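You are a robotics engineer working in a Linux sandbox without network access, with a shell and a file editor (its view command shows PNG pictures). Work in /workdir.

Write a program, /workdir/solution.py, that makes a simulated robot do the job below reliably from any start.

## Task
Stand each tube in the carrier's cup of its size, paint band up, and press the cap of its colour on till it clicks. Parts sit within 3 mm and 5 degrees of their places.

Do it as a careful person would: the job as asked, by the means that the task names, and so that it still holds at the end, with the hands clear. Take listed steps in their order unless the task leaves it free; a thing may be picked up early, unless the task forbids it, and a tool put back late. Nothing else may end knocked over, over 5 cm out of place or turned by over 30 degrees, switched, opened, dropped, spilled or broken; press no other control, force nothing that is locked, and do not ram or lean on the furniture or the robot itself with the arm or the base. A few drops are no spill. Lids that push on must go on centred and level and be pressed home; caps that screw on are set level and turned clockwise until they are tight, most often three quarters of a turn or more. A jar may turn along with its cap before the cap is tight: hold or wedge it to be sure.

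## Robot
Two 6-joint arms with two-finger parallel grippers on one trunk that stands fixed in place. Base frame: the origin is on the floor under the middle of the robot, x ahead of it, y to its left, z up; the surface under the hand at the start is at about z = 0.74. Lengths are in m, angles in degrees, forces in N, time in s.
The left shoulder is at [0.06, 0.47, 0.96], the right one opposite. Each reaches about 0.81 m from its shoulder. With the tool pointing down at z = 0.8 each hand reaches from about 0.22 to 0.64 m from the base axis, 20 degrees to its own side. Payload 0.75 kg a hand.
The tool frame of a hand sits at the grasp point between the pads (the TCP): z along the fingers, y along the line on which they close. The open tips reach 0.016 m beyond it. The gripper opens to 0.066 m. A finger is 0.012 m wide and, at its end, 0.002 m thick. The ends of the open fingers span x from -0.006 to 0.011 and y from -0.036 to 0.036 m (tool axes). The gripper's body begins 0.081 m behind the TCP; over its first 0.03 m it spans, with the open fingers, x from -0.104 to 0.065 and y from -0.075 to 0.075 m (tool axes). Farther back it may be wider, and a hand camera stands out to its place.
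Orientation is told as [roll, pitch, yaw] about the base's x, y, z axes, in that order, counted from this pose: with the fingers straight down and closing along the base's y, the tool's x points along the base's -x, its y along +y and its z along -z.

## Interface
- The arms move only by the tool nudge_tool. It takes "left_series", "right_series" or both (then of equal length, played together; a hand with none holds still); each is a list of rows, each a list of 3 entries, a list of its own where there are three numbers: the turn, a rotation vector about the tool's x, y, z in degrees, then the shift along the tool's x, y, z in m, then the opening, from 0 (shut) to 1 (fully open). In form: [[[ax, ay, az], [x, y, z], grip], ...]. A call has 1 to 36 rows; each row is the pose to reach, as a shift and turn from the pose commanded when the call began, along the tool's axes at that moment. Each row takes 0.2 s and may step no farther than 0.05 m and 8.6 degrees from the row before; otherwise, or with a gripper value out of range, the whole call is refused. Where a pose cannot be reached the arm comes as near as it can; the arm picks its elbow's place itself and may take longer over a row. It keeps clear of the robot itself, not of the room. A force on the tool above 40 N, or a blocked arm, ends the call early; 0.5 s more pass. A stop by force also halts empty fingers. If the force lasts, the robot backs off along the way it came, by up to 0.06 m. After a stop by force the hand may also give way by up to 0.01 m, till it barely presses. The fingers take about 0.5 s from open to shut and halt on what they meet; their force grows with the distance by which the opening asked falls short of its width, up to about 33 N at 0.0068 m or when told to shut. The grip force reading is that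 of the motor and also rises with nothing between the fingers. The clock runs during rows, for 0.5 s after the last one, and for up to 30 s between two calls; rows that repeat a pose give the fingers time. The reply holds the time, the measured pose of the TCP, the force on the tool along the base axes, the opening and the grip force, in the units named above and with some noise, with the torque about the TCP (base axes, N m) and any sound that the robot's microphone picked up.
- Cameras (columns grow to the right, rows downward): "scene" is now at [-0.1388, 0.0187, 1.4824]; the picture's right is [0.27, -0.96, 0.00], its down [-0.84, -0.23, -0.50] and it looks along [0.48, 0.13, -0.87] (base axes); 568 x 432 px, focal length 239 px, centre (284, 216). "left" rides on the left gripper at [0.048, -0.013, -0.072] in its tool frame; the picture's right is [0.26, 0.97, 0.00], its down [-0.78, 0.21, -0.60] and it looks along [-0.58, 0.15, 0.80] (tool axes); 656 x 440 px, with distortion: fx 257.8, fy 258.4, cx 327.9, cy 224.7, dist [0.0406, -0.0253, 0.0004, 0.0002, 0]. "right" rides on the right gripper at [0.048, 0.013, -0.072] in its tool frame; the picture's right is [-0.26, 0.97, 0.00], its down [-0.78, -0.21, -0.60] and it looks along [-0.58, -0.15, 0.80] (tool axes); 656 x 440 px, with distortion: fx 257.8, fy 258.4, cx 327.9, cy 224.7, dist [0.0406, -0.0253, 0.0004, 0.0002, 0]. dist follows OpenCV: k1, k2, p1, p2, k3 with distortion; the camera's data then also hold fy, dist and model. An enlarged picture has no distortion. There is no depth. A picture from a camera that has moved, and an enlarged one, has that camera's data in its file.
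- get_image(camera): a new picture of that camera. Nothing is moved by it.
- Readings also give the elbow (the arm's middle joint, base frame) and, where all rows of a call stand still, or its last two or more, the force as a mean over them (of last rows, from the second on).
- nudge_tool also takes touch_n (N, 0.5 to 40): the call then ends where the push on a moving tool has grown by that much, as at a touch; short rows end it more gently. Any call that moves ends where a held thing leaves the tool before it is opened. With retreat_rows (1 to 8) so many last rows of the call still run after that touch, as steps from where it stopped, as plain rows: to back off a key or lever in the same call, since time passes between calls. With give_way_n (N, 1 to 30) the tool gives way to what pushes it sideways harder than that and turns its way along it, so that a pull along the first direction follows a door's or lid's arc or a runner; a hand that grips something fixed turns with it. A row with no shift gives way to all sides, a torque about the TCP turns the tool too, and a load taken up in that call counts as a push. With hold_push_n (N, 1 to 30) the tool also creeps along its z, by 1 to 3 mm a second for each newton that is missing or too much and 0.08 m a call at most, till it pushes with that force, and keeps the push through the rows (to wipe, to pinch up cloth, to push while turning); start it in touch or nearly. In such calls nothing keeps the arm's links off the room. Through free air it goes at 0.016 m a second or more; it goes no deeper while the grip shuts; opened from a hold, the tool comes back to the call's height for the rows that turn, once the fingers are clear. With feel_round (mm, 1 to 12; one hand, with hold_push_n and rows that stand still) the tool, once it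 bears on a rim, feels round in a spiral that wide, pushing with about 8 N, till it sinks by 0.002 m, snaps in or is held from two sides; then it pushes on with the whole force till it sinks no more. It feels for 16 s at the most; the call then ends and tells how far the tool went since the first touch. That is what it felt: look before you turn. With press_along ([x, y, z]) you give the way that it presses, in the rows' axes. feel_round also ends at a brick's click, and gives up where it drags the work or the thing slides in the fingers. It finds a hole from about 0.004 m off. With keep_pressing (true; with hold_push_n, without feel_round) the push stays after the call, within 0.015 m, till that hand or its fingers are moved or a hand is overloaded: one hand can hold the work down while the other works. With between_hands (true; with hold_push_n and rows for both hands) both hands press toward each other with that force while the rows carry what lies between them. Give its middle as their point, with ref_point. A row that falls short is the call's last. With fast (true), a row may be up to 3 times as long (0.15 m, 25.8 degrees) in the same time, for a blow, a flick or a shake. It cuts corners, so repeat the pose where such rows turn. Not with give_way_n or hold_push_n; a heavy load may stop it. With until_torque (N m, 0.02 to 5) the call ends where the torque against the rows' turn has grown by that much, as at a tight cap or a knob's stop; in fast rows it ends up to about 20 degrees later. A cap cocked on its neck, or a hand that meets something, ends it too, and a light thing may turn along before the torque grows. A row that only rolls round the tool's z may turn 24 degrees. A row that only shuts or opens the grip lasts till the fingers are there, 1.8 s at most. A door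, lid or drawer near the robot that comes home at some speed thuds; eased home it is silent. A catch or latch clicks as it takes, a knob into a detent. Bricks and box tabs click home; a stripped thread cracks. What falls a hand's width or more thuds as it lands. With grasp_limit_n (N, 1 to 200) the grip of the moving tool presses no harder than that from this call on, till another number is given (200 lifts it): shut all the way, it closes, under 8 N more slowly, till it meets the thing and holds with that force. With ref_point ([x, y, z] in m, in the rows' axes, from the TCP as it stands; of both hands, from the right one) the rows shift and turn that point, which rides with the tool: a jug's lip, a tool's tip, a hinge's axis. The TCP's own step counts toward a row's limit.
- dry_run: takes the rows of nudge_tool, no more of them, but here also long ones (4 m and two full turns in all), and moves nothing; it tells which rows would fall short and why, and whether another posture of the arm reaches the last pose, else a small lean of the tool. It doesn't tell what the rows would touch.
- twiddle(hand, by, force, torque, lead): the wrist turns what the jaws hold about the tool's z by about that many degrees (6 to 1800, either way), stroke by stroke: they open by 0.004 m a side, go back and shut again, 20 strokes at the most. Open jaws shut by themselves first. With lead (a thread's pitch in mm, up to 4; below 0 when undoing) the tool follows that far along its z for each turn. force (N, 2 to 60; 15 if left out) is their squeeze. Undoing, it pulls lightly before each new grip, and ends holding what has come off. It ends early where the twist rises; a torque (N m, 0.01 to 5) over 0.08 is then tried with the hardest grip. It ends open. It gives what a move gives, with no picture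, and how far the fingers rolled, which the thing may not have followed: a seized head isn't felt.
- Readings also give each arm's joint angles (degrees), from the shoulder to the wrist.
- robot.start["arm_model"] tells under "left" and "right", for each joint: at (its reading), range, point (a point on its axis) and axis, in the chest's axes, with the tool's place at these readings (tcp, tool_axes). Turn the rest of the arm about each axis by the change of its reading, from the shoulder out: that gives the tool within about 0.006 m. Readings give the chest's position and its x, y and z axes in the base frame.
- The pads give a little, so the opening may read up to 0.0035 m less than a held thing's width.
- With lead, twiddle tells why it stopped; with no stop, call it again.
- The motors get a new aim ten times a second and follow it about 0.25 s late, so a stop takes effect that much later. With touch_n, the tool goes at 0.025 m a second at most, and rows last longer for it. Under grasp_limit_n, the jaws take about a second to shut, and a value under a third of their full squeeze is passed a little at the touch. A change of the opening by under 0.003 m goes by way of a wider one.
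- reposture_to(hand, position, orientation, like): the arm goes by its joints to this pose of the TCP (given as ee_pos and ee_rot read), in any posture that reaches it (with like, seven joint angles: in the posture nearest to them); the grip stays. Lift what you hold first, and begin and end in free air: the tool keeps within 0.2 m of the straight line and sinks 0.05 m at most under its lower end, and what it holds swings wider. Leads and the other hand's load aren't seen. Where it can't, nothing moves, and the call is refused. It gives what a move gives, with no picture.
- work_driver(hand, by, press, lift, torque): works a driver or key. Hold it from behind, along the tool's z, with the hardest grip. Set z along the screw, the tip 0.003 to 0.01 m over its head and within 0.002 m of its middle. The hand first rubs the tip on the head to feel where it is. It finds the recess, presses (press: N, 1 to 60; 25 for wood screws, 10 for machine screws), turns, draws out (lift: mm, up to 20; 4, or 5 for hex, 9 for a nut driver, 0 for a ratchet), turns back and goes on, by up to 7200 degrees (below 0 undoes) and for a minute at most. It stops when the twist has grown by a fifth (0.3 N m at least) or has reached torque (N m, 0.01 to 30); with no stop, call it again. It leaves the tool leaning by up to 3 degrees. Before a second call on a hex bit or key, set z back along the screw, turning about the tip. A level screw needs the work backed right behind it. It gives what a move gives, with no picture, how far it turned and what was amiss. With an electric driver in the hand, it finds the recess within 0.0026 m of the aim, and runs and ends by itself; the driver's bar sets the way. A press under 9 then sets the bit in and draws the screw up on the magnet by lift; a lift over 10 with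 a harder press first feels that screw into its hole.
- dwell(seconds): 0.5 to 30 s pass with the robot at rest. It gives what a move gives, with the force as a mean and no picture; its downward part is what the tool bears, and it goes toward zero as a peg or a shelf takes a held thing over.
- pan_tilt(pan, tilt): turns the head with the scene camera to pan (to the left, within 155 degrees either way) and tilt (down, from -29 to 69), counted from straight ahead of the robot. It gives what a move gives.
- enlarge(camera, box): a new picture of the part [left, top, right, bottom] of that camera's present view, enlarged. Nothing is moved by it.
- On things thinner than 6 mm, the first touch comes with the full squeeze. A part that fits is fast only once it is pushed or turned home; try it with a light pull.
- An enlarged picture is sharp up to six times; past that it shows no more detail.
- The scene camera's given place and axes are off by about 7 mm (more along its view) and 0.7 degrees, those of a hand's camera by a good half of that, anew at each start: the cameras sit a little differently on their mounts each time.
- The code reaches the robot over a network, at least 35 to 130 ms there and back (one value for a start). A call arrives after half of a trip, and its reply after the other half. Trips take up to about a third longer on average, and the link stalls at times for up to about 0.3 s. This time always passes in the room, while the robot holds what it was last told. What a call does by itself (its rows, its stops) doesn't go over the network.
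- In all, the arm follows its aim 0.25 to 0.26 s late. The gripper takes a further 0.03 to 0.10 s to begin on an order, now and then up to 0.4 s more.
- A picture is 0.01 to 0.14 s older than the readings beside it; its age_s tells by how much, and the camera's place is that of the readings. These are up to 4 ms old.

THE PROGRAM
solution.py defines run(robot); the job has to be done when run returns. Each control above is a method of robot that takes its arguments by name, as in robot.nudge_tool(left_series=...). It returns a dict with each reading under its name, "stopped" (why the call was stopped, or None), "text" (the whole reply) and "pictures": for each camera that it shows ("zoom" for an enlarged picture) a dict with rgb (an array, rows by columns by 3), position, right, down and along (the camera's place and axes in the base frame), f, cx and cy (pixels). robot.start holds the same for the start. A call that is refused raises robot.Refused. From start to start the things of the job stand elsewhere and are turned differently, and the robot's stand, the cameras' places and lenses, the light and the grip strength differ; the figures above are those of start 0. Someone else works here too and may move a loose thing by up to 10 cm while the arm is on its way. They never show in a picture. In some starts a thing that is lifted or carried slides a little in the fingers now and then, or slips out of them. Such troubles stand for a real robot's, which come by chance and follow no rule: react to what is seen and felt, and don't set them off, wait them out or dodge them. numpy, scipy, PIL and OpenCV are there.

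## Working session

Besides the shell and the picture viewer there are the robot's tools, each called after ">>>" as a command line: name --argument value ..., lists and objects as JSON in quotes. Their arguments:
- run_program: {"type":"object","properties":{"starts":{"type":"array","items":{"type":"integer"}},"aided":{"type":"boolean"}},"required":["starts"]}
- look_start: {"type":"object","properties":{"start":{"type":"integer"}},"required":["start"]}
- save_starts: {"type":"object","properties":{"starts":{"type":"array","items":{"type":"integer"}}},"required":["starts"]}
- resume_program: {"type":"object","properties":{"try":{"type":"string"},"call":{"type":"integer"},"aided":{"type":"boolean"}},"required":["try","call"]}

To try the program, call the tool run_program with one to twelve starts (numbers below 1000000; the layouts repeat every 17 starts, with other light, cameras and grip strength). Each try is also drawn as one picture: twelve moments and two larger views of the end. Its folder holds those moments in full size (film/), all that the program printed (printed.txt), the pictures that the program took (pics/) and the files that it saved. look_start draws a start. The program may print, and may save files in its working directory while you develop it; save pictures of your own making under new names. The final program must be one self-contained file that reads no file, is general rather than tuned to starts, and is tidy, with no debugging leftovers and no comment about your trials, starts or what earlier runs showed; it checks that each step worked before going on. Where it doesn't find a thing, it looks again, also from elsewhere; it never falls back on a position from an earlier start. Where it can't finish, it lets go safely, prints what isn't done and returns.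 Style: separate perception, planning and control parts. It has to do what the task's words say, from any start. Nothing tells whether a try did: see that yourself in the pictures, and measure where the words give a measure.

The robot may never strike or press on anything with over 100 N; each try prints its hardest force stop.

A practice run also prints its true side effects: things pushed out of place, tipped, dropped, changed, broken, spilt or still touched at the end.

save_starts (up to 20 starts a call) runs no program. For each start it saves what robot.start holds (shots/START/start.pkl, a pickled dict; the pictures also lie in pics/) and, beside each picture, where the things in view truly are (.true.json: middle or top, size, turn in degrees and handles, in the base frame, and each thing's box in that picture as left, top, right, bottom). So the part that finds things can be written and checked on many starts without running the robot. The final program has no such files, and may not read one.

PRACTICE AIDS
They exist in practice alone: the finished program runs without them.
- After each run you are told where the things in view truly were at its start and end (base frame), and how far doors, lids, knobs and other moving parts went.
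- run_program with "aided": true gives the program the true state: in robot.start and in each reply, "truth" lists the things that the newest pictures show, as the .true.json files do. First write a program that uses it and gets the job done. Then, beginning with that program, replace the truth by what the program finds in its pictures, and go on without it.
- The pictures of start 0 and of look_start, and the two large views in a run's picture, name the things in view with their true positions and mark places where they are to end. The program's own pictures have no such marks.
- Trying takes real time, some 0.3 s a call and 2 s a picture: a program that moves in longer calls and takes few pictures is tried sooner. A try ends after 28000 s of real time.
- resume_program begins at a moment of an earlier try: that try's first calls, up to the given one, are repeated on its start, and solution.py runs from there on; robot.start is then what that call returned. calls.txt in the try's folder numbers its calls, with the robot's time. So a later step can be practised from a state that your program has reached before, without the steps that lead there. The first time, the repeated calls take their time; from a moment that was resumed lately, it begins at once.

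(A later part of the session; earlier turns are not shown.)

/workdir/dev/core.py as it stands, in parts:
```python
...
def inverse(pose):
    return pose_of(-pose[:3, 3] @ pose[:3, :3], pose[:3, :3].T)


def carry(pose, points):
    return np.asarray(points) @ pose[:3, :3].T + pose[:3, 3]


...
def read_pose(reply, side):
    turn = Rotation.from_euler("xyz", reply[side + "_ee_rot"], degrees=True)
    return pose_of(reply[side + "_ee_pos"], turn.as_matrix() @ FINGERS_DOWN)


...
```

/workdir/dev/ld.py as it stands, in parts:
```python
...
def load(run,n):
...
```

>>> run_program --starts '[45,50,51,52,55,56,57,58,59,60]' --aided true

```text
start 45: the program ran to its end; ended at 808 s after 904 calls; force stops 0; side effects: none; picture: runs/028_start45/film.png
truly, at the start (base frame, m): tube carrier middle [0.643, -0.16, 0.763], turned -179.0 degrees; yellow banded tube middle [0.44, 0.392, 0.766], turned -90.0 degrees; red banded tube middle [0.44, 0.264, 0.77], turned -90.0 degrees; blue banded tube middle [0.44, 0.456, 0.773], turned -90.0 degrees; green banded tube middle [0.44, 0.328, 0.777], turned -90.0 degrees; end cap middle [0.484, -0.032, 0.75], turned -176.0 degrees; end cap middle [0.479, -0.32, 0.75], turned -9.0 degrees; end cap middle [0.321, -0.076, 0.75], turned -63.0 degrees; end cap middle [0.301, -0.254, 0.75], turned 77.0 degrees
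truly, at the end (base frame, m): tube carrier middle [0.643, -0.16, 0.763], turned -179.0 degrees; yellow banded tube middle [0.748, -0.165, 0.813], turned -44.0 degrees; red banded tube middle [0.683, -0.166, 0.813], turned 114.0 degrees; blue banded tube middle [0.613, -0.167, 0.813], turned 144.0 degrees; green banded tube middle [0.538, -0.168, 0.813], turned 30.0 degrees; end cap middle [0.748, -0.165, 0.871], turned 135.0 degrees; end cap middle [0.683, -0.166, 0.871], turned -10.0 degrees; end cap middle [0.613, -0.167, 0.871], turned 27.0 degrees; end cap middle [0.538, -0.168, 0.871], turned -82.0 degrees
Setback: the green tube isn't seen where it was
Setback: the right arm was stopped: stopped (right hand): the held thing left the tool; the commanded pose is now the measured one
All tubes stand and all caps clicked.

start 50: the program ran to its end; ended at 771 s after 814 calls; force stops 0; side effects: none; picture: runs/028_start50/film.png
truly, at the start (base frame, m): tube carrier middle [0.601, -0.111, 0.763], turned 142.0 degrees; yellow banded tube middle [0.44, 0.242, 0.766], turned -90.0 degrees; red banded tube middle [0.44, 0.114, 0.77], turned -90.0 degrees; blue banded tube middle [0.44, 0.306, 0.773], turned -90.0 degrees; green banded tube middle [0.44, 0.178, 0.777], turned -90.0 degrees; end cap middle [0.415, -0.404, 0.75], turned -38.0 degrees; end cap middle [0.457, -0.327, 0.75], turned -70.0 degrees; end cap middle [0.414, -0.178, 0.75], turned -160.0 degrees; end cap middle [0.373, 0.006, 0.75], turned 9.0 degrees
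truly, at the end (base frame, m): tube carrier middle [0.602, -0.111, 0.763], turned 142.0 degrees; yellow banded tube middle [0.681, -0.18, 0.813], turned -24.0 degrees; red banded tube middle [0.629, -0.141, 0.813], turned 142.0 degrees; blue banded tube middle [0.574, -0.098, 0.813], turned 142.0 degrees; green banded tube middle [0.515, -0.052, 0.813], turned -157.0 degrees; end cap middle [0.681, -0.18, 0.871], turned -167.0 degrees; end cap middle [0.629, -0.141, 0.871], turned 76.0 degrees; end cap middle [0.574, -0.098, 0.871], turned -59.0 degrees; end cap middle [0.515, -0.052, 0.871], turned 11.0 degrees
All tubes stand and all caps clicked.

start 51: the program ran to its end; ended at 598 s after 705 calls; force stops 0; side effects: none; picture: runs/028_start51/film.png
truly, at the start (base frame, m): tube carrier middle [0.391, 0.06, 0.763], turned -93.0 degrees; yellow banded tube middle [0.34, 0.392, 0.766], turned -90.0 degrees; red banded tube middle [0.34, 0.264, 0.77], turned -90.0 degrees; blue banded tube middle [0.34, 0.456, 0.773], turned -90.0 degrees; green banded tube middle [0.34, 0.328, 0.777], turned -90.0 degrees; end cap middle [0.335, -0.129, 0.75], turned 92.0 degrees; end cap middle [0.383, -0.328, 0.75], turned 136.0 degrees; end cap middle [0.283, -0.054, 0.75], turned -11.0 degrees; end cap middle [0.533, -0.067, 0.75], turned 142.0 degrees
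truly, at the end (base frame, m): tube carrier middle [0.391, 0.061, 0.763], turned -93.0 degrees; yellow banded tube middle [0.403, 0.165, 0.813], turned 46.0 degrees; red banded tube middle [0.399, 0.1, 0.813], turned -134.0 degrees; blue banded tube middle [0.396, 0.03, 0.813], turned -143.0 degrees; green banded tube middle [0.392, -0.045, 0.813], turned -143.0 degrees; end cap middle [0.403, 0.165, 0.871], turned -11.0 degrees; end cap middle [0.399, 0.1, 0.871], turned 43.0 degrees; end cap middle [0.396, 0.03, 0.871], turned -23.0 degrees; end cap middle [0.392, -0.045, 0.871], turned 149.0 degrees
All tubes stand and all caps clicked.

start 52: the program ran to its end; ended at 593 s after 689 calls; force stops 0; side effects: none; picture: runs/028_start52/film.png
truly, at the start (base frame, m): tube carrier middle [0.524, 0.045, 0.763], turned 9.0 degrees; yellow banded tube middle [0.49, 0.392, 0.766], turned -90.0 degrees; red banded tube middle [0.49, 0.264, 0.77], turned -90.0 degrees; blue banded tube middle [0.49, 0.456, 0.773], turned -90.0 degrees; green banded tube middle [0.49, 0.328, 0.777], turned -90.0 degrees; end cap middle [0.513, -0.096, 0.75], turned -36.0 degrees; end cap middle [0.433, -0.069, 0.75], turned -14.0 degrees; end cap middle [0.423, -0.214, 0.75], turned 63.0 degrees; end cap middle [0.39, -0.149, 0.75], turned -85.0 degrees
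truly, at the end (base frame, m): tube carrier middle [0.525, 0.045, 0.763], turned 9.0 degrees; yellow banded tube middle [0.42, 0.035, 0.813], turned 33.0 degrees; red banded tube middle [0.485, 0.046, 0.813], turned -134.0 degrees; blue banded tube middle [0.554, 0.056, 0.813], turned -130.0 degrees; green banded tube middle [0.628, 0.068, 0.813], turned -143.0 degrees; end cap middle [0.42, 0.035, 0.871], turned -48.0 degrees; end cap middle [0.485, 0.046, 0.871], turned -6.0 degrees; end cap middle [0.554, 0.056, 0.871], turned 72.0 degrees; end cap middle [0.628, 0.068, 0.871], turned -57.0 degrees
All tubes stand and all caps clicked.

start 55: the program ran to its end; ended at 766 s after 808 calls; force stops 0; side effects: none; picture: runs/028_start55/film.png
truly, at the start (base frame, m): tube carrier middle [0.634, -0.173, 0.763], turned 30.0 degrees; yellow banded tube middle [0.44, 0.292, 0.766], turned -90.0 degrees; red banded tube middle [0.44, 0.164, 0.77], turned -90.0 degrees; blue banded tube middle [0.44, 0.356, 0.773], turned -90.0 degrees; green banded tube middle [0.44, 0.228, 0.777], turned -90.0 degrees; end cap middle [0.685, -0.387, 0.75], turned -52.0 degrees; end cap middle [0.305, -0.207, 0.75], turned 16.0 degrees; end cap middle [0.503, -0.446, 0.75], turned 113.0 degrees; end cap middle [0.366, -0.061, 0.75], turned -9.0 degrees
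truly, at the end (base frame, m): tube carrier middle [0.634, -0.172, 0.763], turned 30.0 degrees; yellow banded tube middle [0.539, -0.22, 0.813], turned -37.0 degrees; red banded tube middle [0.596, -0.187, 0.813], turned 142.0 degrees; blue banded tube middle [0.657, -0.153, 0.813], turned 142.0 degrees; green banded tube middle [0.722, -0.115, 0.813], turned 120.0 degrees; end cap middle [0.539, -0.22, 0.871], turned -31.0 degrees; end cap middle [0.596, -0.187, 0.871], turned -154.0 degrees; end cap middle [0.657, -0.153, 0.871], turned -97.0 degrees; end cap middle [0.722, -0.115, 0.871], turned -28.0 degrees
All tubes stand and all caps clicked.

start 56: the program ran to its end; ended at 618 s after 732 calls; force stops 0; side effects: none; picture: runs/028_start56/film.png
truly, at the start (base frame, m): tube carrier middle [0.502, 0.022, 0.763], turned -31.0 degrees; yellow banded tube middle [0.34, 0.392, 0.766], turned -90.0 degrees; red banded tube middle [0.34, 0.264, 0.77], turned -90.0 degrees; blue banded tube middle [0.34, 0.456, 0.773], turned -90.0 degrees; green banded tube middle [0.34, 0.328, 0.777], turned -90.0 degrees; end cap middle [0.453, -0.182, 0.75], turned -70.0 degrees; end cap middle [0.279, -0.194, 0.75], turned -157.0 degrees; end cap middle [0.268, -0.126, 0.75], turned 115.0 degrees; end cap middle [0.304, -0.036, 0.75], turned -22.0 degrees
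truly, at the end (base frame, m): tube carrier middle [0.503, 0.023, 0.763], turned -31.0 degrees; yellow banded tube middle [0.416, 0.082, 0.813], turned 35.0 degrees; red banded tube middle [0.471, 0.048, 0.813], turned -160.0 degrees; blue banded tube middle [0.531, 0.012, 0.813], turned -163.0 degrees; green banded tube middle [0.595, -0.027, 0.813], turned -152.0 degrees; end cap middle [0.416, 0.082, 0.871], turned -151.0 degrees; end cap middle [0.471, 0.048, 0.871], turned 51.0 degrees; end cap middle [0.531, 0.012, 0.871], turned -178.0 degrees; end cap middle [0.595, -0.027, 0.871], turned -144.0 degrees
Setback: the yellow cap isn't seen where it was
All tubes stand and all caps clicked.

start 57: the program ran to its end; ended at 610 s after 722 calls; force stops 0; side effects: none; picture: runs/028_start57/film.png
truly, at the start (base frame, m): tube carrier middle [0.414, 0.067, 0.763], turned -35.0 degrees; yellow banded tube middle [0.39, 0.342, 0.766], turned -90.0 degrees; red banded tube middle [0.39, 0.214, 0.77], turned -90.0 degrees; blue banded tube middle [0.39, 0.406, 0.773], turned -90.0 degrees; green banded tube middle [0.39, 0.278, 0.777], turned -90.0 degrees; end cap middle [0.271, -0.179, 0.75], turned 100.0 degrees; end cap middle [0.346, -0.147, 0.75], turned -27.0 degrees; end cap middle [0.428, -0.382, 0.75], turned 158.0 degrees; end cap middle [0.329, -0.306, 0.75], turned -39.0 degrees
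truly, at the end (base frame, m): tube carrier middle [0.414, 0.067, 0.763], turned -35.0 degrees; yellow banded tube middle [0.332, 0.133, 0.813], turned 16.0 degrees; red banded tube middle [0.384, 0.095, 0.813], turned -104.0 degrees; blue banded tube middle [0.442, 0.055, 0.813], turned -169.0 degrees; green banded tube middle [0.502, 0.011, 0.813], turned 166.0 degrees; end cap middle [0.332, 0.133, 0.871], turned -47.0 degrees; end cap middle [0.384, 0.095, 0.871], turned -162.0 degrees; end cap middle [0.442, 0.055, 0.871], turned 51.0 degrees; end cap middle [0.502, 0.011, 0.871], turned 4.0 degrees
All tubes stand and all caps clicked.

start 58: the program ran to its end; ended at 604 s after 705 calls; force stops 0; side effects: none; picture: runs/028_start58/film.png
truly, at the start (base frame, m): tube carrier middle [0.496, -0.014, 0.763], turned 178.0 degrees; yellow banded tube middle [0.39, 0.292, 0.766], turned -90.0 degrees; red banded tube middle [0.39, 0.164, 0.77], turned -90.0 degrees; blue banded tube middle [0.39, 0.356, 0.773], turned -90.0 degrees; green banded tube middle [0.39, 0.228, 0.777], turned -90.0 degrees; end cap middle [0.509, -0.113, 0.75], turned -153.0 degrees; end cap middle [0.463, -0.196, 0.75], turned 102.0 degrees; end cap middle [0.458, -0.294, 0.75], turned 28.0 degrees; end cap middle [0.571, -0.219, 0.75], turned -45.0 degrees
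truly, at the end (base frame, m): tube carrier middle [0.496, -0.014, 0.763], turned 178.0 degrees; yellow banded tube middle [0.6, -0.023, 0.813], turned 46.0 degrees; red banded tube middle [0.535, -0.021, 0.813], turned -152.0 degrees; blue banded tube middle [0.465, -0.019, 0.813], turned -140.0 degrees; green banded tube middle [0.39, -0.017, 0.813], turned -140.0 degrees; end cap middle [0.6, -0.023, 0.871], turned -113.0 degrees; end cap middle [0.535, -0.021, 0.871], turned -160.0 degrees; end cap middle [0.465, -0.019, 0.871], turned -154.0 degrees; end cap middle [0.39, -0.017, 0.871], turned 13.0 degrees
All tubes stand and all caps clicked.

start 59: the program ran to its end; ended at 676 s after 735 calls; force stops 0; side effects: none; picture: runs/028_start59/film.png
truly, at the start (base frame, m): tube carrier middle [0.566, 0.005, 0.763], turned 157.0 degrees; yellow banded tube middle [0.39, 0.342, 0.766], turned -90.0 degrees; red banded tube middle [0.39, 0.214, 0.77], turned -90.0 degrees; blue banded tube middle [0.39, 0.406, 0.773], turned -90.0 degrees; green banded tube middle [0.39, 0.278, 0.777], turned -90.0 degrees; end cap middle [0.494, -0.139, 0.75], turned -143.0 degrees; end cap middle [0.271, -0.12, 0.75], turned -142.0 degrees; end cap middle [0.371, -0.087, 0.75], turned 62.0 degrees; end cap middle [0.313, 0.025, 0.75], turned 60.0 degrees
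truly, at the end (base frame, m): tube carrier middle [0.567, 0.005, 0.763], turned 157.0 degrees; yellow banded tube middle [0.661, -0.042, 0.813], turned -46.0 degrees; red banded tube middle [0.601, -0.017, 0.813], turned -155.0 degrees; blue banded tube middle [0.536, 0.011, 0.813], turned -162.0 degrees; green banded tube middle [0.467, 0.041, 0.813], turned -136.0 degrees; end cap middle [0.661, -0.042, 0.871], turned 141.0 degrees; end cap middle [0.601, -0.017, 0.871], turned 115.0 degrees; end cap middle [0.536, 0.011, 0.871], turned 49.0 degrees; end cap middle [0.467, 0.041, 0.871], turned -13.0 degrees
All tubes stand and all caps clicked.

start 60: the program ran to its end; ended at 675 s after 755 calls; force stops 0; side effects: none; picture: runs/028_start60/film.png
truly, at the start (base frame, m): tube carrier middle [0.51, -0.03, 0.763], turned -111.0 degrees; yellow banded tube middle [0.39, 0.342, 0.766], turned -90.0 degrees; red banded tube middle [0.39, 0.214, 0.77], turned -90.0 degrees; blue banded tube middle [0.39, 0.406, 0.773], turned -90.0 degrees; green banded tube middle [0.39, 0.278, 0.777], turned -90.0 degrees; end cap middle [0.646, -0.181, 0.75], turned 48.0 degrees; end cap middle [0.314, -0.206, 0.75], turned -135.0 degrees; end cap middle [0.45, -0.289, 0.75], turned -3.0 degrees; end cap middle [0.309, -0.029, 0.75], turned -15.0 degrees
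truly, at the end (base frame, m): tube carrier middle [0.509, -0.029, 0.763], turned -111.0 degrees; yellow banded tube middle [0.552, 0.066, 0.813], turned 37.0 degrees; red banded tube middle [0.529, 0.006, 0.813], turned -104.0 degrees; blue banded tube middle [0.504, -0.06, 0.813], turned -111.0 degrees; green banded tube middle [0.477, -0.13, 0.813], turned -121.0 degrees; end cap middle [0.552, 0.066, 0.871], turned 98.0 degrees; end cap middle [0.529, 0.006, 0.871], turned 14.0 degrees; end cap middle [0.504, -0.06, 0.871], turned 164.0 degrees; end cap middle [0.477, -0.13, 0.871], turned 52.0 degrees
All tubes stand and all caps clicked.
```

```bash
cd /workdir; grep -n "note \|## " runs/028_start45/out.txt | cut -c1-200; n=$(grep -n "note green" runs/028_start45/out.txt | head -1 | cut -d: -f1); sed -n "$((n-25)),$((n+110))p" runs/028_start45/out.txt | cut -c1-200
```

```text
193:   ## heard 274 snap
316:   ## heard 449 snap
459:   ## heard 630 snap
498:705 [915s cpu 37] note green tube the green tube isn't seen where it was
516:   ## STOP 723 reposture_to stopped (right hand): the held thing left the tool; the commanded pose is now the measured one
517:   ## heard 723 thud, thud
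518:723 [945s cpu 39] note green tube the right arm was stopped: stopped (right hand): the held thing left the tool; the commanded pose is now the measured one
648:   ## heard 882 snap
     658 left green tube found n 161 share 0.93 sur 4.4 innov [ 1.12  0.41 -2.07] err [ 3.12 -2.35  0.26] tilt 100/100.4
658 [845s cpu 35] advance green tube
658 [845s cpu 35] deliver left green tube
658 [845s cpu 35] hand_over left green tube 
     665 left green tube found n 166 share 0.83 sur 1.4 innov [-0.21 -0.33  0.19] err [ 0.79 -2.15 -0.08] tilt 0/0.2
665 [856s cpu 36] grasp green tube  
     673 right green tube found n 157 share 0.81 sur 0.4 innov [ 0.24  0.23 -0.28] err [ 0.18 -2.62 -0.46] tilt 0/0.2
      step 674 miss [-1.57 -0.17 -1.09] turn [-0.35  0.31  0.29] F [-3.7, -2.6, 0.4]
     676 right green tube found n 153 share 0.88 sur 0.4 innov [ 0.14  0.31 -0.13] err [ 0.12 -2.47 -0.33] tilt 0/0.2
      step 677 miss [-0.3  -0.67 -0.93] turn [-0.18  0.35 -0.04] F [-2.9, -2.8, -1.2]
     679 right green tube found n 150 share 0.85 sur 0.5 innov [-0.17  0.04  0.21] err [ 0.95 -2.26 -0.12] tilt 0/0.1
      step 680 miss [-0.2   0.25 -0.29] turn [-0.07 -0.04 -0.08] F [-2.7, -2.6, 0.5]
     686 right green tube found n 124 share 0.79 sur 1.1 innov [ 0.23 -0.24 -0.16] err [ 0.91 -2.57 -0.84] tilt 0/0.2
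686 [886s cpu 36] advance green tube
686 [886s cpu 36] deliver right green tube
686 [886s cpu 36] stand green tube 
686 [886s cpu 36] mate green tube 
686 [886s cpu 36] take_places green tube 
      poor 703 right green tube seen 0.60 share 0.67 surprise 5.6
      poor 703 right green tube seen 0.60 share 0.52 surprise 1.9
     703 right green tube missing WIDE n 131 share 0.52 sur 1.9 innov [ 6.42  3.7  -3.72] err [-6.19 -7.52  0.87] tilt 16/0.3
     704 left carrier found n 411 share 0.97 sur 1.3 innov [0.24 1.   0.07] err [ 0.6  -4.5   0.29] tilt 0/0.0
     705 scene carrier found n 325 share 0.82 sur 1.1 innov [ 0.13 -0.02 -0.08] err [ 0.6  -4.5   0.29] tilt 0/0.0
      poor 705 scene green tube seen 0.20 share 0.96 surprise 5.6
     705 scene green tube hidden n 56 share 0.96 sur 5.6 innov [5.1  3.31 0.26] err [-6.22 -7.54  0.88] tilt 16/0.3
705 [915s cpu 37] note green tube the green tube isn't seen where it was
705 [915s cpu 37] take_stock
705 [915s cpu 37] back_off left
705 [915s cpu 37] back_off right
708 [921s cpu 38] survey
     720 scene carrier found n 333 share 0.84 sur 0.6 innov [-0.89  0.2   1.17] err [ 0.6  -4.49  0.29] tilt 0/0.0
     721 scene yellow tube found n 53 share 0.87 sur 1.2 innov [ 0.39 -0.66 -0.62] err [ 0.21 -5.12  0.11] tilt 0/0.1
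     721 scene red tube found n 63 share 0.87 sur 0.8 innov [ 0.22 -0.29 -0.47] err [ 0.04 -4.34  0.02] tilt 0/0.3
     720 scene blue tube found n 110 share 0.90 sur 1.2 innov [-0.14 -0.3  -0.34] err [-0.44 -3.65 -0.22] tilt 0/0.2
     721 scene yellow cap found n 58 share 1.00 sur 0.6 innov [-0.68  0.16  0.72] err [ 0.08 -5.08 -0.18] tilt 0/0.4
     721 scene red cap found n 66 share 0.94 sur 0.1 innov [ 0.01  0.02 -0.03] err [-0.29 -4.54 -0.14] tilt 0/0.4
     720 scene blue cap found n 73 share 1.00 sur 0.3 innov [-0.03 -0.04 -0.02] err [-0.39 -3.84 -0.42] tilt 0/0.2
     722 scene green cap found n 82 share 0.99 sur 2.4 innov [-0.69  1.18 -0.15] err [-0.98 -2.88  0.2 ] tilt 0/0.0
722 [943s cpu 39] advance green tube
722 [943s cpu 39] deliver right green tube
722 [943s cpu 39] stand green tube 
722 [943s cpu 39] mate green tube 
722 [943s cpu 39] take_places green tube 
   ## STOP 723 reposture_to stopped (right hand): the held thing left the tool; the commanded pose is now the measured one
   ## heard 723 thud, thud
723 [945s cpu 39] note green tube the right arm was stopped: stopped (right hand): the held thing left the tool; the commanded pose is now the measured one
723 [945s cpu 39] take_stock
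723 [945s cpu 39] back_off left
723 [945s cpu 39] back_off right
726 [948s cpu 39] survey
     731 scene carrier found n 332 share 0.84 sur 1.1 innov [-0.56  0.18  0.51] err [ 0.5  -4.45  0.3 ] tilt 0/0.0
     732 scene yellow tube found n 53 share 0.89 sur 0.7 innov [ 0.53 -0.33 -0.68] err [ 0.09 -4.96  0.09] tilt 0/0.2
     732 scene red tube found n 63 share 0.89 sur 0.4 innov [ 0.23 -0.09 -0.3 ] err [-0.09 -4.27  0.02] tilt 0/0.3
     731 scene blue tube found n 110 share 0.91 sur 0.4 innov [ 0.03  0.   -0.13] err [-0.52 -3.67 -0.18] tilt 0/0.1
   search green tube True [ 326.97 -453.37  752.16] err [-0.03 -6.37 -5.84] tilt 90/90.2
     735 scene green tube found n 284 share 0.86 sur 0.9 innov [ 1.45 -1.42 -2.35] err [ 0.6  -7.11 -6.94] tilt 90/90.2
     732 scene yellow cap found n 58 share 0.97 sur 0.5 innov [-0.61  0.15  0.61] err [-0.03 -4.88 -0.18] tilt 0/0.5
     732 scene red cap found n 66 share 0.95 sur 0.2 innov [-0.02  0.02  0.02] err [-0.38 -4.46 -0.09] tilt 0/0.3
     731 scene blue cap found n 73 share 1.00 sur 0.2 innov [-0.06 -0.    0.07] err [-0.42 -3.86 -0.34] tilt 0/0.1
     738 scene green cap found n 82 share 1.00 sur 1.1 innov [-0.47  0.43  0.13] err [-1.07 -2.89  0.2 ] tilt 0/0.0
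738 [960s cpu 41] advance green tube
738 [960s cpu 41] fetch green tube
738 [960s cpu 42] pick green tube 
738 [960s cpu 42] grasp green tube  
     745 right green tube found n 228 share 0.87 sur 2.3 innov [-4.26  4.31  5.1 ] err [-0.95 -5.07 -3.46] tilt 90/90.1
      step 746 miss [0.45 0.   0.7 ] turn [0.   0.08 0.16] F [1.0, 0.3, 1.9]
     748 right green tube found n 205 share 0.86 sur 0.6 innov [0.21 0.12 0.18] err [-0.89 -5.1  -3.51] tilt 90/90.1
      step 749 miss [-0.08 -0.75  0.4 ] turn [-0.09 -0.23 -0.28] F [-0.1, -0.4, 2.5]
     751 right green tube found n 192 share 0.92 sur 0.7 innov [-0.15  0.42 -0.05] err [-0.98 -4.99 -3.37] tilt 90/90.1
      step 752 miss [-1.25 -0.25 -0.67] turn [-0.03  0.21 -0.03] F [-1.7, -0.6, 1.5]
     757 right green tube found n 137 share 0.97 sur 0.7 innov [ 0.44  0.6  -0.53] err [-0.89 -4.98 -2.28] tilt 90/90.1
757 [980s cpu 42] advance green tube
757 [980s cpu 42] deliver right green tube
757 [980s cpu 42] stand green tube 
757 [980s cpu 42] mate green tube 
757 [980s cpu 42] take_places green tube 
     768 right green tube found n 138 share 0.79 sur 0.6 innov [-0.55 -0.31  0.36] err [ 1.98 -2.26 -1.06] tilt 0/0.6
     769 left carrier found n 268 share 0.90 sur 1.5 innov [ 0.76  0.32 -0.1 ] err [ 0.57 -4.53  0.33] tilt 0/0.0
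     770 scene carrier found n 265 share 0.86 sur 1.9 innov [ 0.24 -0.06 -0.18] err [ 0.55 -4.53  0.33] tilt 0/0.0
     770 scene green tube found n 64 share 0.97 sur 1.4 innov [-0.88 -1.75 -0.21] err [ 1.32 -3.93 -1.29] tilt 0/0.4
   => offset [ -1.81  -2.26 108.33] sd [0.91 1.16 1.26] lean 0.4 local [12.71 -0.04  9.99] slant 72.2 F [-1.6, -1.0, -2.7] w 34.1
772 [1002s cpu 43] hover right green tube 
      runup 775 miss [-0.6  -0.28 -1.47] dq [ 0.    3.17 -0.17  1.25 -2.83 -1.59] q [ 27.75  30.94 115.56 -18.54 -39.77  10.73]
     776 right carrier found n 72 share 0.83 sur 0.6 innov [ 0.65 -0.29 -0.07] err [ 0.55 -4.55  0.34] tilt 0/0.0
     776 right green tube found n 137 share 0.80 sur 0.7 innov [-0.2  -0.1   0.21] err [ 0.86 -3.3   0.09] tilt 0/0.3
     777 left carrier found n 245 share 0.89 sur 0.8 innov [ 0.17 -0.18 -0.23] err [ 0.57 -4.57  0.34] tilt 0/0.0
     777 left green tube found n 132 share 0.88 sur 1.6 innov [-1.23 -0.5  -0.09] err [-0.3  -3.52  0.18] tilt 0/0.3
     778 scene carrier found n 182 share 0.82 sur 1.1 innov [ 0.1  -0.05 -0.09] err [ 0.61 -4.52  0.34] tilt 0/0.0
     778 scene green tube found n 224 share 0.86 sur 1.2 innov [0.14 0.15 0.16] err [-0.27 -3.35  0.36] tilt 0/0.3
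   => offset [-2.63 -0.2   8.98] sd [0.21 0.28 0.32] lean 0.3 local [12.94  0.06  8.88] slant 72.3 F [-2.6, -2.9, -0.5] w 34.1
      runup 781 miss [-0.67 -0.86 -0.36] dq [ 0.    3.2  -0.26  1.13 -2.79 -1.46] q [ 27.86  32.09 115.24 -17.78 -40.65  10.02]
      runup 784 miss [ 0.06 -0.04 -0.83] dq [ 0.    3.2  -0.27  1.11 -2.79 -1.43] q [ 27.92  32.25 115.24 -17.47 -40.77   9.81]
     785 right carrier found n 74 share 0.85 sur 0.4 innov [0.14 0.14 0.22] err [ 0.6  -4.5   0.35] tilt 0/0.0
     785 right green tube found n 138 share 0.83 sur 1.2 innov [ 0.09 -0.08 -0.  ] err [ 0.01 -3.27 -0.62] tilt 0/0.2
     786 left carrier found n 245 share 0.89 sur 2.2 innov [-0.03  0.42 -0.16] err [ 0.61 -4.52  0.35] tilt 0/0.0
     786 left green tube found n 148 share 0.91 sur 0.3 innov [ 0.08 -0.06  0.1 ] err [ 0.05 -3.3  -0.52] tilt 0/0.2
     787 scene carrier found n 178 share 0.82 sur 1.0 innov [ 0.02 -0.02 -0.02] err [ 0.6  -4.52  0.35] tilt 0/0.0
     787 scene green tube found n 224 share 0.88 sur 1.4 innov [ 0.22  0.07 -0.01] err [ 0.09 -3.2  -0.4 ] tilt 0/0.2
   => offset [-0.08  0.11  2.21] sd [0.18 0.24 0.26] lean 0.2 local [12.92  0.01  8.87] slant 72.3 F [-3.8, -1.6, -0.2] w 34.1
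787 [1020s cpu 43] enter right green tube 
      sunk 788 green tube to -6.0 [-0.14  0.3  -5.23] F [-3.5, -2.6, 0.3]
     790 right carrier found n 79 share 0.86 sur 0.4 innov [-0.06  0.03 -0.17] err [ 0.6  -4.51  0.35] tilt 0/0.0
     790 right green tube found n 137 share 0.82 sur 1.2 innov [0.05 0.33 0.16] err [ 0.39 -3.73  0.19] tilt 0/0.3
     791 left carrier found n 245 share 0.89 sur 0.4 innov [-0.03  0.12  0.09] err [ 0.6  -4.52  0.35] tilt 0/0.0
     791 left green tube found n 131 share 0.89 sur 1.2 innov [-0.53 -0.35 -0.28] err [-0.13 -3.98  0.03] tilt 0/0.3
     792 scene carrier found n 171 share 0.80 sur 0.8 innov [-0.   -0.02  0.  ] err [ 0.61 -4.51  0.35] tilt 0/0.0
     792 scene green tube found n 191 share 0.84 sur 1.2 innov [ 0.02  0.16 -0.05] err [-0.12 -3.87 -0.  ] tilt 0/0.4
   => offset [-0.27  0.66 -5.39] sd [0.17 0.21 0.25] lean 0.4 local [13.06  0.24  8.73] slant 72.4 F [-2.8, -2.3, 0.3] w 34.1
      sunk 795 green tube to -35.0 [ -0.12   0.9  -34.79] F [-2.7, -2.9, 1.4]
     797 right carrier found n 117 share 0.80 sur 0.6 innov [-0.13  0.24  0.11] err [ 0.62 -4.5   0.35] tilt 0/0.0
     797 right green tube found n 118 share 0.79 sur 0.9 innov [-0.14 -0.19 -0.07] err [ 0.01 -3.88 -0.17] tilt 0/0.2
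     798 left carrier found n 246 share 0.88 sur 0.8 innov [0.04 0.15 0.07] err [ 0.62 -4.51  0.35] tilt 0/0.0
     798 left green tube found n 150 share 0.90 sur 0.5 innov [0.07 0.22 0.04] err [ 0.07 -3.81 -0.23] tilt 0/0.2
     799 scene carrier found n 156 share 0.78 sur 0.7 innov [-0.02 -0.01  0.01] err [ 0.61 -4.5   0.35] tilt 0/0.0
     799 scene green tube found n 175 share 0.89 sur 1.2 innov [0.05 0.05 0.11] err [ 0.11 -3.79 -0.23] tilt 0/0.1
   => offset [ -0.05   0.33 -35.62] sd [0.17 0.17 0.21] lean 0.1 local [13.32  0.22  8.57] slant 72.6 F [-2.4, -2.7, -0.3] w 34.1
799 [1036s cpu 44] let_go right green tube carrier  
     804 right green tube found n 102 share 0.89 sur 1.6 innov [ 0.02  0.65 -0.66] err [ 0.2  -3.75  0.31] tilt 0/0.5
     805 scene green tube found n 15 share 1.00 sur 0.5 innov [0.05 0.19 0.03] err [ 0.25 -3.58  0.32] tilt 0/0.5
805 [1042s cpu 44] advance green cap
805 [1042s cpu 44] fetch green cap
805 [1043s cpu 45] pick green cap 
809 [1047s cpu 45] grasp green cap  
     823 right green cap found n 82 share 0.91 sur 1.8 innov [ 1.64 -2.28 -1.2 ] err [-0.92 -2.94  0.13] tilt 0/0.0
      step 824 miss [-0.05  0.45  1.14] turn [-0.08 -0.11 -0.09] F [0.3, 1.2, 2.3]
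     826 right green cap found n 82 share 0.96 sur 0.4 innov [ 0.04  0.14 -0.05] err [-0.9  -2.93  0.12] tilt 0/0.1
      step 827 miss [-0.92 -0.82 -0.2 ] turn [-0.39  0.1  -0.08] F [-2.6, -2.9, 2.1]
     829 right green cap found n 82 share 0.93 sur 1.3 innov [-0.03 -0.51  0.2 ] err [-0.84 -2.95  0.12] tilt 0/0.1
      step 830 miss [-0.35 -0.68 -0.31] turn [-0.37  0.03  0.03] F [-3.2, -2.1, 2.9]
     835 right green cap found n 63 share 0.91 sur 2.4 innov [ 0.35 -0.86  0.01] err [-2.55 -2.86 -0.13] tilt 1/2.5
835 [1071s cpu 45] advance green cap
835 [1071s cpu 45] deliver right green cap
835 [1071s cpu 45] press_on green cap 
835 [1071s cpu 45] mate green cap 
835 [1071s cpu 45] take_places green cap 
     851 right green tube found n 193 share 0.83 sur 0.8 innov [-0.77 -0.14 -1.  ] err [ 0.24 -3.59  0.33] tilt 0/0.4
```

```bash
cd /workdir/dev; cat fit.sh; ./fit.sh 028 2>&1 | cut -c1-200 | tail -40
```

```text
#!/bin/bash
# per-insertion summary
python3 - "$@" <<'P'
import re,sys,glob
for run in sorted(sum([glob.glob('/workdir/runs/%s*'%a) for a in sys.argv[1:]],[])):
    print(run.split('/')[-1]); line=''
    try: L=open(run+'/out.txt').read().splitlines()
    except OSError: continue
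    last=''
    for l in L:
        m=re.match(r'(\d+) \[.*?\] (\w+) ?(.*)',l)
        if m and m[2]=='mate':
            if line: print(line)
            line='  %s %s:'%(m[1],m[3].strip()); k=0
        elif 'runup' in l: k+=1
        elif '=> offset' in l:
            v=[float(x) for x in re.findall(r'-?\d+\.\d*',l)]; last='(%.1f %.1f %.1f)'%tuple(v[:3]); sd=max(v[3:5])
            if want: line+=last; want=False
        elif m and m[2]=='enter': line+=' r%d%s sd%.2f'%(k,last,sd); k=0; first=True
        elif 'sunk' in l and first: want=True; first=False; line+='>'
        elif m and m[2] in('note',): line+='\n   !! '+m[1]+' '+m[3][:110]+'\n   '
        elif m and m[2] in('hand_over','set_down','push_home','put_away','inspect'): line+=' ['+m[2]+']'
        elif '##' in l: line+=' {'+('snap' if 'snap' in l else l.strip()[3:120])+'}'
        elif l.startswith('end '): line+='\n  '+l
        elif l.startswith('0 ['): want=first=False
    print(line)
P
  138 blue tube: r2(-0.1 0.7 3.2) sd0.24>(0.1 0.4 -6.2)
  212 blue cap: r5(0.1 -0.2 3.3) sd0.21>(0.3 0.1 -5.7) {snap}
  291 red tube: r2(0.2 -0.8 4.4) sd0.21>(-0.1 -0.5 -6.7)
  363 red cap: r2(0.4 -0.1 4.0) sd0.22>(0.4 0.1 -5.2) {snap}
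  432 yellow tube: r2(-0.4 0.5 3.8) sd0.23>(-0.1 0.3 -6.2)
  510 yellow cap: r3(-0.3 0.5 3.6) sd0.23>(-0.1 0.1 -7.0) {snap}
  581 green tube: r2(0.1 -0.5 5.4) sd0.19>(-1.0 -0.0 -7.7)
  658 green cap: r3(0.2 0.1 3.4) sd0.17>(0.0 0.1 -5.5) {snap}
  end 722 calls 906 s
028_start58
  125 yellow tube: r3(0.4 -0.2 2.6) sd0.19>(0.2 -0.1 -5.5)
  207 yellow cap: r2(0.1 0.5 4.6) sd0.25>(-0.2 0.1 -4.9) {snap}
  279 red tube: r3(-0.6 0.4 3.2) sd0.16>(0.1 -0.3 -5.4)
  357 red cap: r3(0.1 -0.1 3.6) sd0.53>(0.1 -0.4 -5.3) {snap}
  432 blue tube: r2(-0.7 -0.1 3.7) sd0.14>(-0.3 -0.4 -5.3)
  509 blue cap: r2(0.0 0.5 2.7) sd0.21>(-0.3 0.4 -5.3) {snap}
  578 green tube: r2(-0.7 0.0 3.6) sd0.15>(-0.4 -0.2 -5.6)
  650 green cap: r3(0.1 0.2 2.8) sd0.22>(-0.2 0.3 -6.1) {snap}
  end 705 calls 861 s
028_start59
 [hand_over]
  159 yellow tube: r3(-0.2 -0.3 2.3) sd0.32>(-0.0 -0.2 -5.6)
  231 yellow cap: r2(-0.0 0.6 4.9) sd0.70>(0.5 0.7 -2.0) {snap}
  308 red tube: r3(0.2 0.3 2.9) sd0.22>(0.3 -0.1 -6.0)
  380 red cap: r3(0.0 0.0 3.7) sd0.52>(-0.6 -0.2 -6.4) {snap}
  456 blue tube: r4(0.9 0.4 3.4) sd0.17>(0.0 -0.1 -6.4)
  530 blue cap: r4(0.2 -0.1 2.5) sd0.19>(1.2 -1.4 -1.9) {snap}
  609 green tube: r2(-0.4 0.5 3.5) sd0.17>(-0.4 -0.5 -5.2)
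  678 green cap: r2(0.1 -0.3 4.1) sd0.22>(-0.1 -0.2 -5.9) {snap}
  end 734 calls 967 s
028_start60
  135 yellow tube: r2(-0.9 -0.0 3.9) sd0.27>(-0.4 0.2 -5.7)
  211 yellow cap: r4(0.5 0.5 4.8) sd0.25>(0.7 2.0 -0.5) {snap}
  293 red tube: r3(0.1 0.8 2.0) sd0.33>(0.4 0.8 -5.4)
  378 red cap: r6(0.1 0.4 1.5) sd0.21>(-0.1 0.2 -4.6) {snap}
  460 blue tube: r2(-0.5 0.4 2.3) sd0.22>(-0.6 0.0 -5.8)
  539 blue cap: r2(0.3 0.1 0.0) sd0.20>(0.4 0.5 -5.6) {snap}
  611 green tube: r3(0.5 0.4 2.6) sd0.25>(0.3 0.1 -5.8)
  695 green cap: r2(0.5 -0.1 1.6) sd0.17>(0.8 0.5 -0.9) {snap}
  end 755 calls 950 s
```

```bash
cd /workdir/dev; cat > t32.py <<'E'
import pickle,sys
from core import *
np.set_printoptions(precision=1, suppress=True, linewidth=200)
run,name,side,a,b=sys.argv[1:6]
L=pickle.load(open('/workdir/runs/%s/log.pkl'%run,'rb'))
for c in L['calls']:
    if int(a)<=c['n']<=int(b):
        r=c['r']
        if side+'_ee_pos' not in r: continue
        T=read_pose(r,side); t=[x for x in r.get('truth',[]) or [] if x['name'].startswith(name)]
        print(c['n'],c['name'][:8],c['kw'].get('hand',c['kw'].get('camera','')),'t %.1f'%r['time'],'w %.1f'%(r[side+'_gripper_width']*1000),'gf',r[side+'_grip_force'],'pos',T[:3,3]*1000,'z',T[:3,2]*10,'y',T[:3,1]*10,*(['loc',carry(inverse(T),t[0]['centre'])*1000,'tilt',t[0]['tilt']] if t else []))
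E
python3 t32.py 028_start45 "green banded" right 679 724; python3 t32.py 028_start45 "green banded" left 648 668
```

```text
680 repostur right t 612.2 w 55.7 gf 0.1 pos [ 358.9    0.8 1036. ] z [-1.5  9.4 -3.1] y [-9.9 -1.5  0.4] loc [34.8  1.3 12.9] tilt 0
681 nudge_to  t 613.5 w 33.1 gf 26.4 pos [ 359.3    1.6 1036.4] z [-1.5  9.4 -3. ] y [-9.9 -1.5  0.4] loc [34.2  0.7 12.6] tilt 0
682 nudge_to  t 614.9 w 33.1 gf 25.4 pos [ 359.6    1.9 1034. ] z [-1.5  9.4 -3. ] y [-9.9 -1.5  0.4] loc [34.9  1.  12.6] tilt 0
683 repostur left t 615.9 w 33.1 gf 26.1 pos [ 359.6    1.9 1033.9] z [-1.5  9.4 -3. ] y [-9.9 -1.5  0.4] loc [34.8  1.  12.6] tilt 0
684 repostur left t 616.8 w 33.1 gf 25.6 pos [ 359.6    2.  1033.8] z [-1.5  9.4 -3. ] y [-9.9 -1.5  0.4] loc [34.7  1.  12.5] tilt 0
685 dwell  t 618.2 w 33.1 gf 26.3 pos [ 359.6    2.  1033.7] z [-1.5  9.4 -3. ] y [-9.9 -1.5  0.4] loc [34.6  1.  12.5] tilt 0
687 repostur left t 619.6 w 33.1 gf 25.6 pos [ 359.6    2.1 1033.6] z [-1.5  9.4 -3. ] y [-9.9 -1.5  0.4] loc [34.6  1.  12.3] tilt 0
688 repostur left t 620.7 w 33.1 gf 25.6 pos [ 359.7    2.1 1033.8] z [-1.5  9.4 -3. ] y [-9.9 -1.5  0.4] loc [34.7  1.1 12.4] tilt 0
689 repostur left t 621.8 w 33.1 gf 25.9 pos [ 359.7    2.2 1033.7] z [-1.5  9.4 -3. ] y [-9.9 -1.5  0.4] loc [34.7  1.1 12.3] tilt 0
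690 repostur left t 623.0 w 33.1 gf 25.6 pos [ 359.8    2.2 1033.6] z [-1.5  9.4 -3. ] y [-9.9 -1.5  0.4] loc [34.6  1.2 12.3] tilt 0
691 repostur left t 624.1 w 33.1 gf 25.3 pos [ 359.8    2.2 1033.5] z [-1.5  9.4 -3. ] y [-9.9 -1.5  0.4] loc [34.5  1.2 12.3] tilt 0
692 repostur left t 625.3 w 33.1 gf 26.0 pos [ 359.8    2.3 1033.4] z [-1.5  9.4 -3. ] y [-9.9 -1.5  0.4] loc [35.4  1.2 12.5] tilt 0
693 repostur left t 626.4 w 33.1 gf 25.6 pos [ 359.8    2.3 1033.3] z [-1.5  9.4 -3. ] y [-9.9 -1.5  0.4] loc [35.3  1.2 12.5] tilt 0
694 repostur right t 627.5 w 32.9 gf 25.5 pos [404.5 -35.5 975.9] z [ 0.7  8.4 -5.4] y [-9.8  1.6  1.2] loc [35.   0.8 12.8] tilt 16
695 repostur right t 628.6 w 32.4 gf 24.4 pos [450.8 -82.3 947. ] z [ 3.2  6.8 -6.6] y [-8.8  4.7  0.6] loc [34.1  0.8 19. ] tilt 8
696 repostur right t 629.7 w 32.4 gf 23.6 pos [ 493.1 -125.6  944.4] z [ 5.5  5.4 -6.4] y [-7.1  7.  -0.1] loc [33.9  1.  19.3] tilt 6
697 repostur right t 630.8 w 32.4 gf 24.7 pos [ 524.5 -156.2  963.9] z [ 7.3  4.6 -5. ] y [-5.5  8.3 -0.3] loc [34.9  0.9 19.4] tilt 5
698 repostur right t 631.9 w 32.4 gf 24.4 pos [ 538.  -169.9  997.3] z [ 8.2  4.8 -3.1] y [-4.9  8.7  0.4] loc [35.   0.8 19.8] tilt 16
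699 repostur left t 633.2 w 32.4 gf 24.4 pos [ 538.  -170.2  997.8] z [ 8.3  4.8 -3. ] y [-4.9  8.7  0.4] loc [35.6  0.2 19.4] tilt 16
700 repostur left t 634.4 w 32.4 gf 24.2 pos [ 538.1 -170.4  998.1] z [ 8.3  4.8 -3. ] y [-4.9  8.7  0.4] loc [35.9  0.4 19.6] tilt 16
701 repostur left t 635.6 w 32.4 gf 24.7 pos [ 538.1 -170.6  998.2] z [ 8.3  4.8 -3. ] y [-4.9  8.7  0.4] loc [36.   0.6 19.7] tilt 16
702 dwell  t 637.0 w 32.4 gf 24.8 pos [ 538.  -170.7  998.3] z [ 8.3  4.8 -3. ] y [-4.9  8.7  0.4] loc [36.1  0.6 19.8] tilt 16
706 nudge_to  t 638.9 w 32.4 gf 24.3 pos [ 538.  -170.9  998.4] z [ 8.3  4.8 -3. ] y [-4.9  8.7  0.4] loc [36.1  0.7 19.9] tilt 16
707 dwell  t 640.3 w 32.4 gf 24.6 pos [ 537.7 -170.9  998.4] z [ 8.3  4.8 -3. ] y [-4.9  8.7  0.4] loc [35.1  0.6 19.8] tilt 16
709 repostur left t 642.9 w 32.4 gf 24.4 pos [ 537.7 -171.1  998.6] z [ 8.3  4.8 -3. ] y [-4.9  8.7  0.4] loc [35.7  0.4 18.7] tilt 16
710 repostur left t 644.1 w 32.4 gf 24.5 pos [ 537.6 -171.2  998.7] z [ 8.3  4.8 -3. ] y [-4.9  8.7  0.4] loc [35.7  0.5 18.9] tilt 16
711 repostur left t 645.4 w 32.4 gf 24.1 pos [ 537.6 -171.3  998.9] z [ 8.3  4.8 -3. ] y [-4.9  8.7  0.4] loc [35.9  0.5 19. ] tilt 16
712 repostur right t 646.6 w 32.4 gf 24.3 pos [ 545.8 -267.   989.5] z [ 7.8  3.3 -5.3] y [-3.5  9.3  0.5] loc [35.5  0.6 19.9] tilt 2
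713 repostur right t 647.8 w 32.4 gf 24.2 pos [ 521.6 -360.6  985.9] z [ 6.7  1.8 -7.2] y [-2.   9.8  0.6] loc [34.6 -0.3 19.4] tilt 13
714 repostur right t 648.9 w 32.4 gf 24.1 pos [ 469.7 -445.5  988.7] z [ 4.9  0.7 -8.7] y [-0.4 10.   0.5] loc [34.1 -1.5 18.3] tilt 27
715 repostur right t 650.1 w 31.9 gf 23.1 pos [ 394.3 -510.3  999.3] z [ 2.6 -0.  -9.7] y [1.6 9.9 0.4] loc [26.1 -0.8 29.6] tilt 7
716 repostur right t 651.8 w 28.8 gf 23.1 pos [ 304.2 -549.  1019.1] z [  0.1   0.  -10. ] y [3.5 9.4 0.1] loc [22.7 -1.  31.8] tilt 7
717 pan_tilt  t 652.9 w 28.6 gf 22.8 pos [ 304. -549. 1019.] z [  0.1   0.  -10. ] y [3.5 9.4 0.1] loc [22.5 -0.9 31.7] tilt 7
718 dwell  t 654.3 w 28.6 gf 22.6 pos [ 303.8 -549.  1018.9] z [  0.1   0.  -10. ] y [3.5 9.4 0.1] loc [22.3 -0.8 32.6] tilt 7
723 repostur right t 657.0 w 0.0 gf 18.4 pos [ 393.7 -526.2 1026.5] z [ 0.  -2.4 -9.7] y [ 4.3  8.8 -2.1] loc [122.7  97.7 238.8] tilt 87
724 repostur right t 657.9 w 0.0 gf 18.8 pos [ 393.2 -526.2 1026.5] z [-0.  -2.4 -9.7] y [ 4.3  8.8 -2.1] loc [119.9  98.6 242.2] tilt 90
648 dwell  t 582.2 w 55.2 gf 0.0 pos [438.3 330.7 817.9] z [-3.2  0.3 -9.5] y [ 0.3 10.   0.2] loc [-14.8  -3.7  38.1] tilt 90
650 repostur left t 583.2 w 55.2 gf 0.1 pos [437.8 331.  793.8] z [-3.2  0.3 -9.5] y [ 0.3 10.   0.2] loc [-7.5 -3.3 15.1] tilt 90
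651 dwell  t 584.5 w 55.2 gf 0.0 pos [437.6 330.8 793.1] z [-3.2  0.3 -9.5] y [ 0.3 10.   0.2] loc [-7.5 -3.1 14.4] tilt 90
653 repostur left t 585.5 w 55.2 gf 0.0 pos [436.4 331.  778.5] z [-3.3  0.3 -9.4] y [ 0.3 10.   0.3] loc [-4.  -2.9  0.1] tilt 90
654 nudge_to  t 586.9 w 33.1 gf 26.2 pos [437.4 330.3 777.8] z [-3.3  0.3 -9.4] y [ 0.3 10.   0.2] loc [-3.7 -2.2 -0.5] tilt 90
655 repostur left t 587.8 w 32.9 gf 26.3 pos [436.5 330.7 806.1] z [-3.3  0.4 -9.4] y [ 0.3 10.   0.3] loc [-4.4 -2.7  1.7] tilt 101
656 repostur left t 588.7 w 32.9 gf 25.3 pos [436.1 330.4 837.4] z [-3.3  0.3 -9.4] y [ 0.3 10.   0.2] loc [-4.9 -2.4  1.8] tilt 100
657 dwell  t 590.0 w 32.9 gf 25.7 pos [436.2 330.4 837.9] z [-3.3  0.3 -9.4] y [ 0.3 10.   0.2] loc [-4.6 -2.4  1.4] tilt 100
659 repostur left t 591.8 w 32.9 gf 26.0 pos [462.4 267.9 826.4] z [  0.   -0.3 -10. ] y [ 2.1  9.8 -0.3] loc [-4.1 -2.1 -0.5] tilt 81
660 repostur left t 593.0 w 32.9 gf 25.5 pos [474.8 195.5 837.6] z [ 3.  -1.9 -9.4] y [ 4.   9.1 -0.6] loc [-6.1 -0.8 -2.4] tilt 61
661 repostur left t 594.2 w 32.9 gf 25.5 pos [463.9 118.4 871.6] z [ 4.9 -4.2 -7.6] y [ 5.9  8.  -0.5] loc [-6.9  1.1 -3.9] tilt 41
662 repostur left t 595.5 w 32.9 gf 25.4 pos [422.8  47.  923.1] z [ 5.5 -6.7 -5. ] y [ 7.6  6.5 -0.2] loc [-9.   2.1 -4.4] tilt 21
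663 repostur left t 596.7 w 32.9 gf 25.5 pos [354.8  -2.9 986.1] z [ 4.7 -8.6 -1.7] y [8.8 4.8 0.2] loc [-11.2   4.1  -4.4] tilt 0
664 dwell  t 598.1 w 32.9 gf 25.6 pos [354.8  -2.8 986.5] z [ 4.8 -8.6 -1.7] y [8.8 4.8 0.2] loc [-10.9   4.   -4.2] tilt 0
666 nudge_to  t 599.4 w 32.9 gf 25.6 pos [354.7  -2.6 986.6] z [ 4.8 -8.6 -1.7] y [8.8 4.8 0.2] loc [-10.6   4.5  -4.8] tilt 0
667 repostur right t 600.6 w 32.9 gf 25.4 pos [354.6  -2.5 986.6] z [ 4.8 -8.6 -1.7] y [8.8 4.8 0.2] loc [-11.6   4.6  -4.8] tilt 0
668 repostur right t 601.7 w 32.9 gf 25.5 pos [354.5  -2.7 986.9] z [ 4.8 -8.6 -1.7] y [8.8 4.8 0.2] loc [-11.3   4.7  -4.9] tilt 0
```

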